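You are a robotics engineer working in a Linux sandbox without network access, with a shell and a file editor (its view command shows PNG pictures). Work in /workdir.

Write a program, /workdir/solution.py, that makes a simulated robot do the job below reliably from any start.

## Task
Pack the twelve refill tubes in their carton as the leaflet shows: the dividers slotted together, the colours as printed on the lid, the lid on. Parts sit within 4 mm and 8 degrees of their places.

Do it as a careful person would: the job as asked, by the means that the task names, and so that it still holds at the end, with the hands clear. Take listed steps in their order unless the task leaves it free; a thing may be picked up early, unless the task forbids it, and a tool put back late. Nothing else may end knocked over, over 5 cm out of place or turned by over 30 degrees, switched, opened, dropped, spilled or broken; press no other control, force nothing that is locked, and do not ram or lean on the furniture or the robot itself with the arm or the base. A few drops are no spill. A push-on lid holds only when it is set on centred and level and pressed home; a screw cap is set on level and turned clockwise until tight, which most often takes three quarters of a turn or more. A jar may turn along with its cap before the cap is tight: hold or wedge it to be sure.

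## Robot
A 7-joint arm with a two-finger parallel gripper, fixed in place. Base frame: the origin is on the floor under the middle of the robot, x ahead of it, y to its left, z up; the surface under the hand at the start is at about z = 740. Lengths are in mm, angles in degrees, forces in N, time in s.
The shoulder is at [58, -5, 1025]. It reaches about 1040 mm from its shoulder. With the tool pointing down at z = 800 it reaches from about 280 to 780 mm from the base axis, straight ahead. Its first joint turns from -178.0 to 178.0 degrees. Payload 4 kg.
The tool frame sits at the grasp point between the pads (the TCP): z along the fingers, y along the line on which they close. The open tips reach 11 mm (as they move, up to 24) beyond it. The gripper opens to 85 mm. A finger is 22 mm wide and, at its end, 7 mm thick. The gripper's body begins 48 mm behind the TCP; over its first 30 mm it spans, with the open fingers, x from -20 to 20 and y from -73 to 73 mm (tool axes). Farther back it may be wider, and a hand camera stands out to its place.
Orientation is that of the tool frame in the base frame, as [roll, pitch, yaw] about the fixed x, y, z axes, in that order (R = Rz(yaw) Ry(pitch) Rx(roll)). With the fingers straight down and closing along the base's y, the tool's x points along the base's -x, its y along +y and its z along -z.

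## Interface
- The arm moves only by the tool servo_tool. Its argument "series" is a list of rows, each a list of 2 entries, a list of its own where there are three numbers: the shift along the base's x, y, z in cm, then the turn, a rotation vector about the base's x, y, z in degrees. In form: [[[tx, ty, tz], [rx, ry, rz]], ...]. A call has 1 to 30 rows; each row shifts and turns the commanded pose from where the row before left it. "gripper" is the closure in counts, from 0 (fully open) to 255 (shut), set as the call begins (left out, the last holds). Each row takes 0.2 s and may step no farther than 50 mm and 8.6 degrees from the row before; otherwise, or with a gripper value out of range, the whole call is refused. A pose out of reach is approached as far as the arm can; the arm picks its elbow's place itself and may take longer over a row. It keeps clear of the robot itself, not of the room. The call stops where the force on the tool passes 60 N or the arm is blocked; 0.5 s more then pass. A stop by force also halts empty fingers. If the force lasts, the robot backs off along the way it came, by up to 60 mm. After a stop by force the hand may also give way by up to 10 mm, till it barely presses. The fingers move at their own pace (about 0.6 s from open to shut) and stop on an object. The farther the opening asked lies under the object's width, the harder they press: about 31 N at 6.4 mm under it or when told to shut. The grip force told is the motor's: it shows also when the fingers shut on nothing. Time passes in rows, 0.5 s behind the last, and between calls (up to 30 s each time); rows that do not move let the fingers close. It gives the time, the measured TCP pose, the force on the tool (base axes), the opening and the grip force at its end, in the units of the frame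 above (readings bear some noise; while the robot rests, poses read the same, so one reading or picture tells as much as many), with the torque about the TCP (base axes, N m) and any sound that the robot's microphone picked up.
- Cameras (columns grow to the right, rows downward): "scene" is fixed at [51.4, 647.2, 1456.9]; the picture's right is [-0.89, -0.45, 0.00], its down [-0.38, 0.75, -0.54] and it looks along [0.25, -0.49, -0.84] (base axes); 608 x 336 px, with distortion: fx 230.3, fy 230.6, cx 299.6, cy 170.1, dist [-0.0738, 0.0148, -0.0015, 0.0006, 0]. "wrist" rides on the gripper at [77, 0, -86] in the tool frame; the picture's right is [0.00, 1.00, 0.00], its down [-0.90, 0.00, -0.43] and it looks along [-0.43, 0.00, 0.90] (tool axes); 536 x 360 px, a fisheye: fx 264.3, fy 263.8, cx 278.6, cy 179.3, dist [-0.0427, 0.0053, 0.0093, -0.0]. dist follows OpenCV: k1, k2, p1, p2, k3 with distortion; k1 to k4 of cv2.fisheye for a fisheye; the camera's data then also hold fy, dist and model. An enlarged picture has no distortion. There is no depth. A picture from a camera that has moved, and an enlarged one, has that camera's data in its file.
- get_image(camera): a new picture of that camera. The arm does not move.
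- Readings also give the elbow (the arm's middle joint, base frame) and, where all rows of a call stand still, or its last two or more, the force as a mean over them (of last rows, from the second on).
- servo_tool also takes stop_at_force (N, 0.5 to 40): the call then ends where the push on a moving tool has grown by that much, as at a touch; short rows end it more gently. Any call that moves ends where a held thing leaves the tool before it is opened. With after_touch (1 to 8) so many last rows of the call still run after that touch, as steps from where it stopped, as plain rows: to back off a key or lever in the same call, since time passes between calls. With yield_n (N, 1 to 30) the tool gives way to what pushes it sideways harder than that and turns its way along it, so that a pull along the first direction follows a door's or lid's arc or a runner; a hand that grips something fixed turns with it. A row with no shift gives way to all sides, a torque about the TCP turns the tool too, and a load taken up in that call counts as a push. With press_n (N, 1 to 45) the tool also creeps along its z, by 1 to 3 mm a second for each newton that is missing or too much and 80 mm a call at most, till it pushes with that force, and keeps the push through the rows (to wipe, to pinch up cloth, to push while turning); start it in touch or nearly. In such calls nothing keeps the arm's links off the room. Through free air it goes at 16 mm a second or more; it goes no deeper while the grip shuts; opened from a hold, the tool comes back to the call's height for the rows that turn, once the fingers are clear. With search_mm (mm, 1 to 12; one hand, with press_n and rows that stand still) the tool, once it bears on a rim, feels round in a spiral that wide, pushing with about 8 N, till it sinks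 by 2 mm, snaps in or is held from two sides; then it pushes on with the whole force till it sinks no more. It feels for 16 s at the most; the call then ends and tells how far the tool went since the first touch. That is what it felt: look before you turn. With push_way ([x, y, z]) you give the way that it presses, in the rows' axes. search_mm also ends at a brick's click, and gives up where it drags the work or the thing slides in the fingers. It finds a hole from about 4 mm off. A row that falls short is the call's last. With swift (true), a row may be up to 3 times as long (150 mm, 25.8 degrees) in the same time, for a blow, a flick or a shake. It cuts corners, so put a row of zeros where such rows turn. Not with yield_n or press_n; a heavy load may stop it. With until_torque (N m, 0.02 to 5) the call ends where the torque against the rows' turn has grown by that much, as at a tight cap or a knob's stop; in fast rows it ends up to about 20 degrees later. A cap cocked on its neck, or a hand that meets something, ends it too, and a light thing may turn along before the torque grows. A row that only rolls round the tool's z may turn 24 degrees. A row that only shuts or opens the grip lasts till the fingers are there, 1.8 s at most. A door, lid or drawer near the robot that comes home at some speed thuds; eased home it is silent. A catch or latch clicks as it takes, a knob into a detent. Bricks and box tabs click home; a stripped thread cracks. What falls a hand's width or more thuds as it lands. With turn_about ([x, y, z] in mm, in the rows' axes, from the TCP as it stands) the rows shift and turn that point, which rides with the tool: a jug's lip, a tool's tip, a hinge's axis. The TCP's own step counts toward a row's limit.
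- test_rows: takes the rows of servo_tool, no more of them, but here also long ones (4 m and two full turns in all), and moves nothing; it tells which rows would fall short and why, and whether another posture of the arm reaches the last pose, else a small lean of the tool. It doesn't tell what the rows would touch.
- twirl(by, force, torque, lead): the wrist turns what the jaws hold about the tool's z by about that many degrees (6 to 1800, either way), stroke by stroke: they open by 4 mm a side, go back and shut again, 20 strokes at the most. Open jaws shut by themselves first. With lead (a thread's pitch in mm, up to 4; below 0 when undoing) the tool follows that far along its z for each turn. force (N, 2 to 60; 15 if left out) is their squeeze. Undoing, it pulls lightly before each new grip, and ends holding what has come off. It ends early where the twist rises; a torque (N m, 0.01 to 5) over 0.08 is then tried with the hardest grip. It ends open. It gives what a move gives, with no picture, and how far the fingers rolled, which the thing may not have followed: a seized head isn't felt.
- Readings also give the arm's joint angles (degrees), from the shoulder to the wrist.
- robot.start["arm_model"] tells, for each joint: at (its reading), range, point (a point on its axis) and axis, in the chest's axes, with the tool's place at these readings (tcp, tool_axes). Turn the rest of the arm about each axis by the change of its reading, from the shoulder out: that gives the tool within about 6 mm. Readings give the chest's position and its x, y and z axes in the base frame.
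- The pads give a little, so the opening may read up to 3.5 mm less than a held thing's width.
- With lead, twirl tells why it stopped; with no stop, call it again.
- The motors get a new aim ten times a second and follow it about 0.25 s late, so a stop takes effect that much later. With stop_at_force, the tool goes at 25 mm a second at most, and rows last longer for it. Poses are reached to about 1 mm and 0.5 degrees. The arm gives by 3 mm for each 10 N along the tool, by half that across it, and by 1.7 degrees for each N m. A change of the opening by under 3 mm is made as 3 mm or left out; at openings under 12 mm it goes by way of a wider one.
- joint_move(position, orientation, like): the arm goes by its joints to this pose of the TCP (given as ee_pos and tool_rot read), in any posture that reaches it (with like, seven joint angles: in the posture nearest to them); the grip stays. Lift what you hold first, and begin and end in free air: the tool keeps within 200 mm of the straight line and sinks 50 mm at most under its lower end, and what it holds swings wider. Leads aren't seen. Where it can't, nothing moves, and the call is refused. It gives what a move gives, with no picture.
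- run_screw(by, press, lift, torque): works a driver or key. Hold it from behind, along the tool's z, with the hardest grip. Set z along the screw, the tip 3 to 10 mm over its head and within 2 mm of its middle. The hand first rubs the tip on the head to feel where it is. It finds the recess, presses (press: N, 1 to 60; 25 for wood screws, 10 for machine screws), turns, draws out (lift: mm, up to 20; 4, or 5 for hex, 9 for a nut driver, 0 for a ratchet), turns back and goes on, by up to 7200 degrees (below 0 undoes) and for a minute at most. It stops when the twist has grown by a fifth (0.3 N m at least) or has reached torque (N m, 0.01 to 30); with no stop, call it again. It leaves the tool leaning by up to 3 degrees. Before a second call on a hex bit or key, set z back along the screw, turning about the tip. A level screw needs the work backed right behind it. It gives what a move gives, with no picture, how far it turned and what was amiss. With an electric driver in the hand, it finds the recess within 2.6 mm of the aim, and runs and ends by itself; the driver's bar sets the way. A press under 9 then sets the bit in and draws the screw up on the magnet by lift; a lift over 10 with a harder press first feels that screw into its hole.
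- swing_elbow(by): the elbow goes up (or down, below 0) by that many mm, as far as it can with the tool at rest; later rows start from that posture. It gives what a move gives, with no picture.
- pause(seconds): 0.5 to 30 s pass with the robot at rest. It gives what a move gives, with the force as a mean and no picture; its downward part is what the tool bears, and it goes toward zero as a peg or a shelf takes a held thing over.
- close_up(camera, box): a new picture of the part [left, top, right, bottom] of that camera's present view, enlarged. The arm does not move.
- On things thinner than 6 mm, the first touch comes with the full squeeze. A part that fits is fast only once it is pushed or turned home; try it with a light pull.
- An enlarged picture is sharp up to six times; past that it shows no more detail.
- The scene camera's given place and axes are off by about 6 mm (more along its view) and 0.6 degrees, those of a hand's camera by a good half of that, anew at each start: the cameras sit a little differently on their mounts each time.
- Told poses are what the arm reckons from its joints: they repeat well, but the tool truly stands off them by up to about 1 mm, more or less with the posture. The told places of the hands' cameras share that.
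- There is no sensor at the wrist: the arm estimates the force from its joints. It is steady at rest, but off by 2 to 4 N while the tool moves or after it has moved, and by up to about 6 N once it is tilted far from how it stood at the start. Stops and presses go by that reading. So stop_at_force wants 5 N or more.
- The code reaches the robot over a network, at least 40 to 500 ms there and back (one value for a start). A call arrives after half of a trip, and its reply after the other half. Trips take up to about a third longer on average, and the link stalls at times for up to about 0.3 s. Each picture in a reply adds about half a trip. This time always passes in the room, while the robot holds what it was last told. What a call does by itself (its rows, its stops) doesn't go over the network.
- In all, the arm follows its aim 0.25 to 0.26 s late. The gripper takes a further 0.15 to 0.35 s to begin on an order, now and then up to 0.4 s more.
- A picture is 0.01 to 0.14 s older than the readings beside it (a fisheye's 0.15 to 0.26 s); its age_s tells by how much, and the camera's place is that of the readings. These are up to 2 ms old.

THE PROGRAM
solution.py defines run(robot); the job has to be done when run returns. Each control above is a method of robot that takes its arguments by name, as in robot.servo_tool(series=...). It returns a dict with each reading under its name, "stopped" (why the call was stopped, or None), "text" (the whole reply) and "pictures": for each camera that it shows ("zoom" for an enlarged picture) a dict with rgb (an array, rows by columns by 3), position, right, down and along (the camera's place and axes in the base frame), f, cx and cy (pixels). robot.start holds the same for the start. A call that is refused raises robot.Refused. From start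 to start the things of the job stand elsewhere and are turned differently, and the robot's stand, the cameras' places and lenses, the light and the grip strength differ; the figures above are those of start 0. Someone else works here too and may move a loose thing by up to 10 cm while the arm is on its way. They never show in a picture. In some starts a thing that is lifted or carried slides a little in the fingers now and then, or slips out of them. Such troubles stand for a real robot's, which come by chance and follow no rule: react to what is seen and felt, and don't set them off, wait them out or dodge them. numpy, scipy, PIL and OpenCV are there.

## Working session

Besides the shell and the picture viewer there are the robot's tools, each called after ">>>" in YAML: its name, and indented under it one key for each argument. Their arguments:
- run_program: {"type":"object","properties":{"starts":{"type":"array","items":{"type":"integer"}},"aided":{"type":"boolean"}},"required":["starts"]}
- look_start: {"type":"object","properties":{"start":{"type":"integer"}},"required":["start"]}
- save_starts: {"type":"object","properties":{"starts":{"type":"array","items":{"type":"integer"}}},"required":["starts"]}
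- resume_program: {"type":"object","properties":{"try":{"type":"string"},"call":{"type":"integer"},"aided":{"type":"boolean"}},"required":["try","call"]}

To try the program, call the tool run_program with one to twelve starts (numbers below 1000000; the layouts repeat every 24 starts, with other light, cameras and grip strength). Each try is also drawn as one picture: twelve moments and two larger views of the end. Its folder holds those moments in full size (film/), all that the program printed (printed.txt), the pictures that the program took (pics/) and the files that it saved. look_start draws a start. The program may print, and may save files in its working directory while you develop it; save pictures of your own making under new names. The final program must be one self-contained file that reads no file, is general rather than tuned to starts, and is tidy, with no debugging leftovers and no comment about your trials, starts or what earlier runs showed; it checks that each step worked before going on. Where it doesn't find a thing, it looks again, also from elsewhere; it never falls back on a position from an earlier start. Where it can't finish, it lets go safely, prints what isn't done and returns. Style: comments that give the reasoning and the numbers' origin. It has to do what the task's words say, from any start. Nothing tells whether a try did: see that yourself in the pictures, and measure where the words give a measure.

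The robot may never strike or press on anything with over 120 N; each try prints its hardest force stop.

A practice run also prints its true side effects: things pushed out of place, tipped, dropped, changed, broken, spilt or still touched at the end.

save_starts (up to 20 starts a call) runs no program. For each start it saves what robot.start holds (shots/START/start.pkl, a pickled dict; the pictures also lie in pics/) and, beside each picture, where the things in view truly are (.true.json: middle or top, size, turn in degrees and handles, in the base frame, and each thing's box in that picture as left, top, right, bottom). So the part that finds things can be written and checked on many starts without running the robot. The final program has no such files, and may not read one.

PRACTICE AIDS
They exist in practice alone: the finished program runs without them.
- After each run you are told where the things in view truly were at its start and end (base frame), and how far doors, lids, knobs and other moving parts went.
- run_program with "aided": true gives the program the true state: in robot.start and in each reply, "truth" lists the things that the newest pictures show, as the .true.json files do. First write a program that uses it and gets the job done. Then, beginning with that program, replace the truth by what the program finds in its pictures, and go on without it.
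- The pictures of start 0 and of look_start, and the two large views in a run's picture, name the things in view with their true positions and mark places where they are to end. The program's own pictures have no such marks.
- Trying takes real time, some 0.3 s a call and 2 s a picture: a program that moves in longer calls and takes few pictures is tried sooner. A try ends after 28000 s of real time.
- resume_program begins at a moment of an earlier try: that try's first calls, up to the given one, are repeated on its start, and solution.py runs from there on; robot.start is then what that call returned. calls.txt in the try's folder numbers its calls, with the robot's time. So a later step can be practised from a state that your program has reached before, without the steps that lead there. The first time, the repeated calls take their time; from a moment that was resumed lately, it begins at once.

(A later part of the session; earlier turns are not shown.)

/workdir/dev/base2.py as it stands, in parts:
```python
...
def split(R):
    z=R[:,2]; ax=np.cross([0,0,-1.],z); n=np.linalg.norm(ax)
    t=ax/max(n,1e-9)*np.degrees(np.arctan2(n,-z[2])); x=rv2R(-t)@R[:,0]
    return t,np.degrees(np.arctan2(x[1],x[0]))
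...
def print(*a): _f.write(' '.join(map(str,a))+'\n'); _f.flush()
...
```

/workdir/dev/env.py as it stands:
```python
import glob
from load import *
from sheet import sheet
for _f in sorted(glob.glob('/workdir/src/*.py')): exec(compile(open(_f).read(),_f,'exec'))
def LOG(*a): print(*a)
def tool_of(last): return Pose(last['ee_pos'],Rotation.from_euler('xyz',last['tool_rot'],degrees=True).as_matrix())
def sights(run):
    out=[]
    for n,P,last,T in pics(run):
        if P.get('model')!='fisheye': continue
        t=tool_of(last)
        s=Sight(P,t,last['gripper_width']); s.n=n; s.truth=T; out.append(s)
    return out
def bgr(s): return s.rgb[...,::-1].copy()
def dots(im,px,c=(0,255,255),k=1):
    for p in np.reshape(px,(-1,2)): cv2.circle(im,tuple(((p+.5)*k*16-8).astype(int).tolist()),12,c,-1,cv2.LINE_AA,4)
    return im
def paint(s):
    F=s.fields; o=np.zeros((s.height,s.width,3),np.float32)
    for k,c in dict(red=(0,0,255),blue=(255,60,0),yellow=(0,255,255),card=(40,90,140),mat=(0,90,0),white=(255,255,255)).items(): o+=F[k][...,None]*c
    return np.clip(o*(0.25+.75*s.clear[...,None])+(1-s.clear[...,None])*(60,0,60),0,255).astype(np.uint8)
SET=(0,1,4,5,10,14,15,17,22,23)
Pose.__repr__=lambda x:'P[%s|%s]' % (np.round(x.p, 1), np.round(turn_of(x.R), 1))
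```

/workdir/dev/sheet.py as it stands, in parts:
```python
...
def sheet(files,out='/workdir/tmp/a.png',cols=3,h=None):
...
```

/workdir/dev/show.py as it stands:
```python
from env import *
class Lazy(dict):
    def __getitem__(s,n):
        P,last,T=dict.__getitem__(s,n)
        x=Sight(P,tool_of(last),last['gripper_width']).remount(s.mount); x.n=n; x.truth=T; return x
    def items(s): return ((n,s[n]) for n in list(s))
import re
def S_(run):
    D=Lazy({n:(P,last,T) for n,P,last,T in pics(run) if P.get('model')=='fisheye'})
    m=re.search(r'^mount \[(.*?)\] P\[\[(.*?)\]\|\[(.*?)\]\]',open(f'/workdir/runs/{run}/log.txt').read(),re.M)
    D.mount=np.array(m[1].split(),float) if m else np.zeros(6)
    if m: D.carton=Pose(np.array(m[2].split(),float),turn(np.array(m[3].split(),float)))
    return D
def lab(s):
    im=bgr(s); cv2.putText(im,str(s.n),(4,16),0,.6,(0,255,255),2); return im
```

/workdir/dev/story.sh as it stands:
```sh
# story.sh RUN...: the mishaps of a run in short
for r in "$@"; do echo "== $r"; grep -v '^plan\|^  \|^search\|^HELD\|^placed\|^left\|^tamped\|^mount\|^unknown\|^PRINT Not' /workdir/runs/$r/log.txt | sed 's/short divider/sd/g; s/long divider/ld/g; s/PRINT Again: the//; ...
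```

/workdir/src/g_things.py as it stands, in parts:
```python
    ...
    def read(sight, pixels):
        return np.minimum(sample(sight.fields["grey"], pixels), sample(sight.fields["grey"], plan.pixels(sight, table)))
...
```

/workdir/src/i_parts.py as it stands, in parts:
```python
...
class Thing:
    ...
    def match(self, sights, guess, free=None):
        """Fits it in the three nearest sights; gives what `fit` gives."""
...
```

>>> run_program:
  starts: [0,1,2,5,6,7]
  aided: true

```text
start 0: the program ran to its end; ended at 778 s after 298 calls; force stops 0; side effects: none; picture: runs/039_start0/film.png
truly, at the start (base frame, mm): tube carton middle [468.0, 501.0, 775.0], turned -47.0 degrees; short divider middle [149.0, 510.0, 770.0], turned 64.0 degrees; short divider middle [177.0, 496.0, 770.0], turned 64.0 degrees; short divider middle [206.0, 482.0, 770.0], turned 64.0 degrees; short divider middle [235.0, 468.0, 770.0], turned 64.0 degrees; short divider middle [264.0, 454.0, 770.0], turned 64.0 degrees; long divider middle [201.0, 640.0, 770.0], turned -45.0 degrees; red refill tube middle [595.0, 362.0, 770.0], turned 30.0 degrees; blue refill tube middle [668.0, 13.0, 770.0], turned -82.0 degrees; yellow refill tube middle [827.0, 397.0, 770.0], turned -45.0 degrees; yellow refill tube middle [441.0, 320.0, 770.0], turned -85.0 degrees; red refill tube middle [409.0, 391.0, 770.0], turned 156.0 degrees; blue refill tube middle [716.0, 138.0, 770.0], turned 23.0 degrees; blue refill tube middle [560.0, 216.0, 770.0], turned -140.0 degrees; red refill tube middle [499.0, 112.0, 770.0], turned 149.0 degrees; yellow refill tube middle [333.0, 312.0, 770.0], turned 88.0 degrees
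truly, at the end (base frame, mm): tube carton middle [468.0, 501.0, 775.0], turned -47.0 degrees; short divider middle [295.0, 515.0, 773.0], turned 51.0 degrees; short divider middle [254.0, 511.0, 778.0], turned 60.0 degrees; short divider middle [207.0, 482.0, 770.0], turned 64.0 degrees; short divider middle [236.0, 468.0, 770.0], turned 64.0 degrees; short divider middle [265.0, 453.0, 770.0], turned 64.0 degrees; long divider middle [201.0, 640.0, 770.0], turned -45.0 degrees; red refill tube middle [595.0, 362.0, 770.0], turned 30.0 degrees; blue refill tube middle [668.0, 13.0, 770.0], turned -82.0 degrees; yellow refill tube middle [827.0, 397.0, 770.0], turned -45.0 degrees; yellow refill tube middle [441.0, 320.0, 770.0], turned -85.0 degrees; red refill tube middle [409.0, 391.0, 770.0], turned 156.0 degrees; blue refill tube middle [716.0, 138.0, 770.0], turned 23.0 degrees; blue refill tube middle [560.0, 216.0, 770.0], turned -140.0 degrees; red refill tube middle [499.0, 112.0, 770.0], turned 149.0 degrees; yellow refill tube middle [333.0, 312.0, 770.0], turned 88.0 degrees
Again: the short divider slipped out of the fingers
Again: the short divider slipped out of the fingers
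Stopped: the short divider was not found
Not packed: short divider, short divider, short divider, short divider, short divider, long divider, red tube, red tube, red tube, red tube, blue tube, blue tube, blue tube, blue tube, yellow tube, yellow tube, yellow tube, yellow tube, lid

start 1: the program ran to its end; ended at 339 s after 148 calls; force stops 0; side effects: none; picture: runs/039_start1/film.png
truly, at the start (base frame, mm): tube carton middle [350.0, 546.0, 775.0], turned -42.0 degrees; short divider middle [-45.0, 734.0, 770.0], turned 39.0 degrees; short divider middle [-24.0, 709.0, 770.0], turned 39.0 degrees; short divider middle [-4.0, 684.0, 770.0], turned 39.0 degrees; short divider middle [16.0, 660.0, 770.0], turned 39.0 degrees; short divider middle [37.0, 635.0, 770.0], turned 39.0 degrees; long divider middle [94.0, 766.0, 770.0], turned -43.0 degrees; red refill tube middle [357.0, 687.0, 770.0], turned -10.0 degrees; blue refill tube middle [642.0, 443.0, 770.0], turned 38.0 degrees; yellow refill tube middle [332.0, 420.0, 770.0], turned -151.0 degrees; yellow refill tube middle [534.0, 501.0, 770.0], turned 7.0 degrees; red refill tube middle [698.0, 312.0, 770.0], turned -7.0 degrees; blue refill tube middle [180.0, 541.0, 770.0], turned -157.0 degrees; blue refill tube middle [234.0, 414.0, 770.0], turned 69.0 degrees; red refill tube middle [301.0, 342.0, 770.0], turned 154.0 degrees; yellow refill tube middle [621.0, 212.0, 770.0], turned -41.0 degrees
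truly, at the end (base frame, mm): tube carton middle [352.0, 544.0, 775.0], turned -42.0 degrees; short divider middle [418.0, 485.0, 763.0], turned 48.0 degrees; short divider middle [238.0, 627.0, 760.0], turned 48.0 degrees; short divider middle [386.0, 515.0, 763.0], turned 48.0 degrees; short divider middle [352.0, 544.0, 763.0], turned 48.0 degrees; short divider middle [320.0, 573.0, 763.0], turned 49.0 degrees; long divider middle [94.0, 766.0, 770.0], turned -43.0 degrees; red refill tube middle [357.0, 687.0, 770.0], turned -10.0 degrees; blue refill tube middle [642.0, 443.0, 770.0], turned 38.0 degrees; yellow refill tube middle [332.0, 420.0, 770.0], turned -151.0 degrees; yellow refill tube middle [534.0, 501.0, 770.0], turned 7.0 degrees; red refill tube middle [698.0, 312.0, 770.0], turned -7.0 degrees; blue refill tube middle [180.0, 541.0, 770.0], turned -157.0 degrees; blue refill tube middle [234.0, 414.0, 770.0], turned 69.0 degrees; red refill tube middle [301.0, 342.0, 770.0], turned 154.0 degrees; yellow refill tube middle [621.0, 212.0, 770.0], turned -41.0 degrees
Again: the short divider slipped out of the fingers
Again: the short divider slipped out of the fingers
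Again: the short divider slipped out of the fingers
Stopped: there is no way to take the short divider
Not packed: short divider, long divider, red tube, red tube, red tube, red tube, blue tube, blue tube, blue tube, blue tube, yellow tube, yellow tube, yellow tube, yellow tube, lid

start 2: the program ran to its end; ended at 2698 s after 903 calls; force stops 0; side effects: none; picture: runs/039_start2/film.png
truly, at the start (base frame, mm): tube carton middle [337.0, 457.0, 775.0], turned -153.0 degrees; short divider middle [38.0, 594.0, 770.0], turned 62.0 degrees; short divider middle [66.0, 579.0, 770.0], turned 62.0 degrees; short divider middle [94.0, 564.0, 770.0], turned 62.0 degrees; short divider middle [123.0, 549.0, 770.0], turned 62.0 degrees; short divider middle [151.0, 534.0, 770.0], turned 62.0 degrees; long divider middle [167.0, 666.0, 770.0], turned -61.0 degrees; red refill tube middle [540.0, 82.0, 770.0], turned -49.0 degrees; blue refill tube middle [642.0, 224.0, 770.0], turned 83.0 degrees; yellow refill tube middle [601.0, 10.0, 770.0], turned 14.0 degrees; yellow refill tube middle [616.0, 300.0, 770.0], turned -100.0 degrees; red refill tube middle [559.0, 151.0, 770.0], turned 19.0 degrees; blue refill tube middle [652.0, 374.0, 770.0], turned -129.0 degrees; blue refill tube middle [434.0, 294.0, 770.0], turned -87.0 degrees; red refill tube middle [373.0, 254.0, 770.0], turned -25.0 degrees; yellow refill tube middle [714.0, 303.0, 770.0], turned -60.0 degrees
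truly, at the end (base frame, mm): tube carton middle [336.0, 457.0, 775.0], turned -152.0 degrees; short divider middle [258.0, 417.0, 763.0], turned 118.0 degrees; short divider middle [96.0, 599.0, 764.0], turned 42.0 degrees; short divider middle [298.0, 438.0, 763.0], turned 118.0 degrees; short divider middle [120.0, 586.0, 764.0], turned 44.0 degrees; short divider middle [336.0, 458.0, 763.0], turned 118.0 degrees; long divider middle [167.0, 666.0, 770.0], turned -61.0 degrees; blue refill tube middle [642.0, 224.0, 770.0], turned 83.0 degrees; yellow refill tube middle [616.0, 300.0, 770.0], turned -100.0 degrees; blue refill tube middle [652.0, 374.0, 770.0], turned -129.0 degrees; red refill tube middle [373.0, 254.0, 770.0], turned -25.0 degrees; yellow refill tube middle [714.0, 303.0, 770.0], turned -60.0 degrees; yellow refill tube middle [732.0, 238.0, 770.0], turned -53.0 degrees; red refill tube middle [456.0, 381.0, 770.0], turned -104.0 degrees; tube carton lid middle [310.0, 787.0, 766.0], turned 133.0 degrees; short divider holder middle [92.0, 563.0, 752.0], turned 62.0 degrees
Again: the short divider slipped out of the fingers
Again: the short divider slipped out of the fingers
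Again: the fingers closed to 0 mm on the short divider
Again: the short divider could not be taken where it lay
Again: the short divider could not be taken where it lay
Again: the short divider was not between the fingers
Again: the short divider was not between the fingers
Again: the short divider was not between the fingers
Again: the short divider was not between the fingers
Again: the short divider was not between the fingers
Again: the short divider was not between the fingers
Again: the short divider was not between the fingers
Again: the short divider was not between the fingers
Again: the short divider could not be taken where it lay
Again: the short divider was not between the fingers
Again: the short divider could not be taken where it lay
Again: the short divider could not be taken where it lay
Again: the fingers closed to 0 mm on the short divider
Again: the short divider was not between the fingers
Again: the short divider was not between the fingers
Again: the short divider was not between the fingers
Again: the short divider was not between the fingers
Again: the short divider was not between the fingers
Again: the short divider was not between the fingers
Again: the short divider was not between the fingers
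Again: the short divider was not between the fingers
Again: the short divider was not between the fingers
Again: the short divider was not between the fingers
Again: the short divider was not between the fingers
Again: the short divider was not between the fingers
Again: the short divider was not between the fingers
Again: the short divider was not between the fingers
Stopped: a short divider would not go in
Not packed: short divider, short divider, long divider, red tube, red tube, red tube, red tube, blue tube, blue tube, blue tube, blue tube, yellow tube, yellow tube, yellow tube, yellow tube, lid

start 5: the program ran to its end; ended at 897 s after 311 calls; force stops 0; side effects: none; picture: runs/039_start5/film.png
truly, at the start (base frame, mm): tube carton middle [578.0, 160.0, 775.0], turned -83.0 degrees; short divider middle [397.0, 539.0, 770.0], turned -10.0 degrees; short divider middle [391.0, 507.0, 770.0], turned -10.0 degrees; short divider middle [385.0, 476.0, 770.0], turned -10.0 degrees; short divider middle [379.0, 445.0, 770.0], turned -10.0 degrees; short divider middle [373.0, 413.0, 770.0], turned -10.0 degrees; long divider middle [496.0, 469.0, 770.0], turned -81.0 degrees; red refill tube middle [327.0, -106.0, 770.0], turned -176.0 degrees; blue refill tube middle [513.0, -247.0, 770.0], turned 4.0 degrees; yellow refill tube middle [654.0, -257.0, 770.0], turned 115.0 degrees; yellow refill tube middle [330.0, -271.0, 770.0], turned -76.0 degrees; red refill tube middle [378.0, -48.0, 770.0], turned -41.0 degrees; blue refill tube middle [483.0, -86.0, 770.0], turned -100.0 degrees; blue refill tube middle [566.0, -150.0, 770.0], turned 49.0 degrees; red refill tube middle [371.0, -192.0, 770.0], turned 103.0 degrees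; yellow refill tube middle [383.0, 157.0, 770.0], turned 157.0 degrees
truly, at the end (base frame, mm): tube carton middle [579.0, 160.0, 775.0], turned -83.0 degrees; short divider middle [591.0, 72.0, 763.0], turned 7.0 degrees; short divider middle [564.0, 250.0, 766.0], turned 7.0 degrees; short divider middle [585.0, 116.0, 763.0], turned 7.0 degrees; short divider middle [579.0, 159.0, 763.0], turned 7.0 degrees; short divider middle [574.0, 203.0, 763.0], turned 7.0 degrees; long divider middle [496.0, 469.0, 770.0], turned -81.0 degrees; red refill tube middle [327.0, -106.0, 770.0], turned -176.0 degrees; blue refill tube middle [513.0, -247.0, 770.0], turned 4.0 degrees; yellow refill tube middle [654.0, -257.0, 770.0], turned 115.0 degrees; yellow refill tube middle [330.0, -271.0, 770.0], turned -76.0 degrees; red refill tube middle [378.0, -48.0, 770.0], turned -41.0 degrees; blue refill tube middle [483.0, -86.0, 770.0], turned -100.0 degrees; blue refill tube middle [566.0, -150.0, 770.0], turned 49.0 degrees; red refill tube middle [371.0, -192.0, 770.0], turned 103.0 degrees; yellow refill tube middle [383.0, 157.0, 770.0], turned 157.0 degrees
Again: the short divider slipped out of the fingers
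Again: the short divider slipped out of the fingers
Again: the short divider could not be taken where it lay
Again: the short divider could not be taken where it lay
Again: the short divider could not be taken where it lay
Again: the short divider could not be taken where it lay
Again: the short divider could not be taken where it lay
Again: the short divider could not be taken where it lay
Again: the short divider could not be taken where it lay
Again: the short divider could not be taken where it lay
Again: the short divider could not be taken where it lay
Stopped: there is no way to take the short divider
Not packed: short divider, long divider, red tube, red tube, red tube, red tube, blue tube, blue tube, blue tube, blue tube, yellow tube, yellow tube, yellow tube, yellow tube, lid

start 6: the program ran to its end; ended at 939 s after 376 calls; force stops 0; side effects: none; picture: runs/039_start6/film.png
truly, at the start (base frame, mm): tube carton middle [232.0, 496.0, 775.0], turned -43.0 degrees; short divider middle [-74.0, 620.0, 770.0], turned 41.0 degrees; short divider middle [-53.0, 596.0, 770.0], turned 41.0 degrees; short divider middle [-32.0, 572.0, 770.0], turned 41.0 degrees; short divider middle [-11.0, 548.0, 770.0], turned 41.0 degrees; short divider middle [10.0, 524.0, 770.0], turned 41.0 degrees; long divider middle [-6.0, 697.0, 770.0], turned -43.0 degrees; red refill tube middle [553.0, 255.0, 770.0], turned 144.0 degrees; blue refill tube middle [425.0, 306.0, 770.0], turned -40.0 degrees; yellow refill tube middle [585.0, 195.0, 770.0], turned 41.0 degrees; yellow refill tube middle [428.0, 103.0, 770.0], turned 70.0 degrees; red refill tube middle [374.0, 182.0, 770.0], turned -60.0 degrees; blue refill tube middle [103.0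, 452.0, 770.0], turned 135.0 degrees; blue refill tube middle [283.0, 307.0, 770.0], turned -171.0 degrees; red refill tube middle [504.0, 215.0, 770.0], turned -25.0 degrees; yellow refill tube middle [310.0, 598.0, 770.0], turned -152.0 degrees
truly, at the end (base frame, mm): tube carton middle [231.0, 497.0, 775.0], turned -43.0 degrees; short divider middle [154.0, 562.0, 766.0], turned 47.0 degrees; short divider middle [295.0, 437.0, 763.0], turned 47.0 degrees; short divider middle [263.0, 466.0, 763.0], turned 47.0 degrees; short divider middle [230.0, 497.0, 763.0], turned 47.0 degrees; short divider middle [198.0, 526.0, 763.0], turned 48.0 degrees; long divider middle [-6.0, 697.0, 770.0], turned -43.0 degrees; red refill tube middle [553.0, 255.0, 770.0], turned 144.0 degrees; blue refill tube middle [425.0, 306.0, 770.0], turned -40.0 degrees; yellow refill tube middle [585.0, 195.0, 770.0], turned 41.0 degrees; yellow refill tube middle [428.0, 103.0, 770.0], turned 70.0 degrees; red refill tube middle [374.0, 182.0, 770.0], turned -60.0 degrees; blue refill tube middle [103.0, 452.0, 770.0], turned 135.0 degrees; blue refill tube middle [283.0, 307.0, 770.0], turned -171.0 degrees; red refill tube middle [504.0, 215.0, 770.0], turned -25.0 degrees; yellow refill tube middle [310.0, 598.0, 770.0], turned -152.0 degrees
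Again: the short divider slipped out of the fingers
Again: the short divider slipped out of the fingers
Again: the short divider slipped out of the fingers
Again: the short divider could not be taken where it lay
Stopped: the short divider was not found
Not packed: short divider, long divider, red tube, red tube, red tube, red tube, blue tube, blue tube, blue tube, blue tube, yellow tube, yellow tube, yellow tube, yellow tube, lid

start 7: the program ran to its end; ended at 571 s after 265 calls; force stops 0; side effects: none; picture: runs/039_start7/film.png
truly, at the start (base frame, mm): tube carton middle [335.0, 497.0, 775.0], turned -56.0 degrees; short divider middle [32.0, 581.0, 770.0], turned 30.0 degrees; short divider middle [48.0, 553.0, 770.0], turned 30.0 degrees; short divider middle [64.0, 526.0, 770.0], turned 30.0 degrees; short divider middle [81.0, 498.0, 770.0], turned 30.0 degrees; short divider middle [97.0, 471.0, 770.0], turned 30.0 degrees; long divider middle [66.0, 684.0, 770.0], turned -47.0 degrees; red refill tube middle [256.0, 326.0, 770.0], turned -139.0 degrees; blue refill tube middle [617.0, 234.0, 770.0], turned -178.0 degrees; yellow refill tube middle [529.0, 277.0, 770.0], turned -167.0 degrees; yellow refill tube middle [538.0, 385.0, 770.0], turned 29.0 degrees; red refill tube middle [319.0, 211.0, 770.0], turned 108.0 degrees; blue refill tube middle [607.0, 404.0, 770.0], turned -104.0 degrees; blue refill tube middle [332.0, 327.0, 770.0], turned -69.0 degrees; red refill tube middle [445.0, 118.0, 770.0], turned 34.0 degrees; yellow refill tube middle [490.0, 556.0, 770.0], turned -48.0 degrees
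truly, at the end (base frame, mm): tube carton middle [337.0, 500.0, 775.0], turned -56.0 degrees; short divider middle [385.0, 427.0, 763.0], turned 34.0 degrees; short divider middle [361.0, 463.0, 763.0], turned 34.0 degrees; short divider middle [336.0, 500.0, 763.0], turned 34.0 degrees; short divider middle [302.0, 551.0, 784.0], turned 34.0 degrees; short divider middle [96.0, 469.0, 770.0], turned 29.0 degrees; long divider middle [66.0, 684.0, 770.0], turned -47.0 degrees; red refill tube middle [256.0, 326.0, 770.0], turned -139.0 degrees; blue refill tube middle [617.0, 234.0, 770.0], turned -178.0 degrees; yellow refill tube middle [529.0, 277.0, 770.0], turned -167.0 degrees; yellow refill tube middle [538.0, 385.0, 770.0], turned 29.0 degrees; red refill tube middle [319.0, 211.0, 770.0], turned 108.0 degrees; blue refill tube middle [607.0, 404.0, 770.0], turned -104.0 degrees; blue refill tube middle [332.0, 327.0, 770.0], turned -69.0 degrees; red refill tube middle [445.0, 118.0, 770.0], turned 34.0 degrees; yellow refill tube middle [490.0, 556.0, 770.0], turned -48.0 degrees
Again: the short divider slipped out of the fingers
Again: the short divider slipped out of the fingers
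Again: the short divider slipped out of the fingers
Again: the short divider was not between the fingers
Again: the short divider was not between the fingers
Again: the short divider was not between the fingers
Again: the short divider was not between the fingers
Again: the short divider was not between the fingers
Again: the short divider was not between the fingers
Again: the short divider was not between the fingers
Again: the short divider was not between the fingers
Again: the short divider was not between the fingers
Again: the short divider was not between the fingers
Again: the short divider was not between the fingers
Again: the short divider was not between the fingers
Again: the short divider was not between the fingers
Again: the short divider was not between the fingers
Again: the short divider was not between the fingers
Again: the short divider was not between the fingers
Again: the short divider was not between the fingers
Again: the short divider was not between the fingers
Again: the short divider was not between the fingers
Stopped: a short divider would not go in
Not packed: short divider, short divider, long divider, red tube, red tube, red tube, red tube, blue tube, blue tube, blue tube, blue tube, yellow tube, yellow tube, yellow tube, yellow tube, lid
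```

```bash
cd /workdir/dev; cat > ends.py <<'E'
# ends.py RUN:CALL ...: the wrist pictures at or just before these calls
from show import *
ims=[]
for a in sys.argv[1:]:
    r,ns=a.split(':'); D=S_(r)
    for n in ns.split(','): ims.append(lab(D[max(m for m in D if m<=int(n))]))
sheet(ims,cols=3 if len(ims)!=4 else 2)
E
cat > story.py <<'E'
# story.py RUN [first last]: the mishaps of a run in short, with call numbers
import sys,re
run=sys.argv[1]; a,b=(int(x) for x in (sys.argv[2:4] or (0,9999))); n=0
for l in open(f'/workdir/runs/{run}/log.txt').read().split('\n'):
    m=re.match(r'  #(\d+)',l)
    if m: n=int(m[1])
    if not l or re.match(r'plan|  |search|HELD|placed|left|tamped|mount|unknown|PRINT Not|real',l) or not a<=n<=b: continue
    l=l.replace('short divider','sd').replace('long divider','ld').replace('PRINT Again: the','!')
    l=re.sub(r'(\d\d|[1-9])\.\d*',r'\1',l); l=re.sub(r' +',' ',l); l=re.sub(r'P\[\[ ?','(',l); l=re.sub(r' ?\]\|\[ ?','|',l); l=re.sub(r' ?\]\]',')',l)
    print(n,l[:95])
E
for r in 0 1; do echo == $r; python3 story.py 039_start$r | head -19; done; echo == 5;  python3 story.py 039_start5 | head -32 | tail -26
```

```text
== 0
0 way fault [2, 4, 4, 4, 4, 4, 4, 4, 4, 4, 4, 4, 4, 4, 4, 4, 4, 4, 4, 4]
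21 TAKE sd (148 510 790|0. 0. 64) True
30 DROP sd
32 ! sd slipped out of the fingers
40 hunt sd (301 513 790|-24 9 -128) 0.45
46 hunt sd (302 515 790|5 21 48) 0.51
46 fallen (300 514 791|3 21 48) [50 45 9 23] [56 60 12 31] 0.83
46 TAKE sd (177 496 790|0. 0. 63) True
55 DROP sd
57 ! sd slipped out of the fingers
65 hunt sd (259 516 797|-6 27 55) 0.37
71 hunt sd (256 512 792|-22 -4 -119) 0.32
75 hunt sd (258 515 794|-23 -4 -120) 0.29
81 hunt sd (257 512 792|-3 20 58) 0.32
83 hunt sd (218 630 787|3 19 133) 0.33
90 hunt sd (237 518 837|-48 -28 62) 0.20
92 hunt sd (249 512 820|77 -97 -99) 0.32
98 hunt sd (258 515 794|-29 -7 -120) 0.34
100 hunt sd (256 511 794|-20 -2 -119) 0.33
== 1
0 way fault [1, 2, 2, 2, 2, 2, 2, 2, 2, 2, 2, 2, 2, 2, 2, 2, 2, 2, 2, 2]
21 TAKE sd (-45 734 791|0. 0. 39) True
37 TAKE sd (-24 710 791|0. 0. 39) True
46 DROP sd
48 ! sd slipped out of the fingers
56 hunt sd (240 622 778|-7 19 -130) 0.43
62 hunt sd (241 623 778|-9 17 -130) 0.49
62 fallen (240 624 779|-7 13 -131) [20 48 15 18] [28 48 18 22] 0.91
62 TAKE sd (-3 684 791|0. 0. 39) True
70 DROP sd
72 ! sd slipped out of the fingers
80 TAKE sd (-4 682 791|0. 0. 39) True
96 TAKE sd (17 659 791|0. 0. 39) True
112 TAKE sd (37 634 791|0. 0. 39) True
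120 DROP sd
122 ! sd slipped out of the fingers
130 TAKE sd (39 633 791|0. 0. 38) True
146 SLIDE sd [-65 -23 0. ] None None None
146 SLIDE sd [-70 0. 0.] None None None
== 5
61 fallen (549 268 778|-33 -99 -96) [40 48 13 13] [59 61 32 16] 0.92
61 TAKE sd (386 474 790|0. 0. -10) True
81 TAKE sd (380 443 790|0. 0. -10) True
89 DROP sd
91 ! sd slipped out of the fingers
99 TAKE sd (379 443 790|0. 0. -10) True
119 TAKE sd (374 412 790|0. 0. -10) True
135 shove (549 268 781|-86 29 41) 32 (500 240 839|179 14 0.) (532 245 839|179 14 0.)
140 ! sd could not be taken where it lay
148 hunt sd (553 268 780|-37 -97 -103) 0.42
154 hunt sd (550 268 784|-38 -94 -103) 0.39
154 fallen (551 268 779|-34 -100 -98) [38 42 17 14] [59 60 32 16] 0.94
154 shove (551 268 780|-85 29 39) 14 (500 240 838|179 12 0.) (615 256 838|179 12 0.)
160 ! sd could not be taken where it lay
168 hunt sd (554 228 779|83 40 -29) 0.42
174 hunt sd (549 268 777|-32 -99 -94) 0.39
174 fallen (551 268 778|-34 -99 -97) [40 43 13 14] [60 61 32 17] 0.97
174 shove (551 268 780|-86 29 40) 32 (501 240 838|179 13 0.) (533 245 838|179 13 0.)
179 ! sd could not be taken where it lay
187 hunt sd (555 228 774|87 39 -29) 0.42
193 hunt sd (551 267 780|-34 -95 -102) 0.42
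193 fallen (551 268 779|-33 -101 -97) [41 42 13 12] [59 61 32 16] 0.88
193 shove (551 268 779|-87 28 40) 14 (501 240 837|179 13 0.) (616 257 837|179 13 0.)
199 ! sd could not be taken where it lay
207 hunt sd (552 268 779|-35 -97 -100) 0.40
213 hunt sd (552 268 775|-32 -99 -98) 0.44
```

```bash
cd /workdir; wc -l src/*.py; ls runs | tail -20; cat dev/drop.py
```

```text
    17 src/a_head.py
    23 src/b_const.py
    98 src/c_geom.py
    41 src/c_hand.py
    66 src/d_view.py
    64 src/e_sight.py
   197 src/f_fit.py
   181 src/g_things.py
   128 src/h_arm.py
   628 src/i_parts.py
   270 src/j_bench.py
   470 src/k_job.py
  2183 total
037_start24
037_start26
037_start27
037_start29
037_start31
037_start34
037_start38
037_start47
038_start0
038_start1
038_start2
038_start3
038_start4
038_start5
039_start0
039_start1
039_start2
039_start5
039_start6
039_start7

# ======== development only: opens the fingers on the way, to practise the recovery
_DROP = dict(kinds=(Divider,), chance=0.5, stop=Tube, most=3, seed=0)
_rng = []; _plan = {}; _done = set()
_ga = Rec.__getattr__
def _dropper(s, name):
    call = _ga(s, name)
    if name != 'servo_tool': return call
    def servo(**kw):
        b = _P[0].bench; part = b.held; rows = kw['series']
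        if not _rng: _rng.append(np.random.default_rng(int(abs(sum(s.start['ee_pos'])) * 10) + _DROP['seed']))
        rng = _rng[0]
        if part is not None and isinstance(part, _DROP['kinds']) and part not in _done and part.is_ready() and len(rows) > 2 and set(kw) == {'series'}:
            if part not in _plan:
                go = rng.random() < _DROP['chance'] and sum(v is not None for v in _plan.values()) < _DROP['most']
                _plan[part] = int(rng.integers(2, 20)) if go else None
            if _plan[part] is not None:
                m = _plan[part]
                if m >= len(rows): _plan[part] = m - len(rows)
                else:
                    _done.add(part)
                    if m: call(series=rows[:m])
                    LOG('DROP', part.name)
                    call(series=rows[m:m + 3], gripper=int(np.interp(b.grip.width + 7, (0, 2.9, 18.0, 33.3, 42.8, 85.1), (255, 245, 200, 155, 128, 0))))
                    r = dict(call(series=[Arm.STILL], gripper=255)); r['stopped'] = 'dropped'
                    return r
        return call(**kw)
    return servo
Rec.__getattr__ = _dropper
_install = Packer.install
def _inst(k, parts, place):
    if parts and _DROP['stop'] and isinstance(parts[0], _DROP['stop']):
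        raise Impasse('dividers done: %s' % [d.packed for d in k.bench.dividers])
    _install(k, parts, place)
Packer.install = _inst
```

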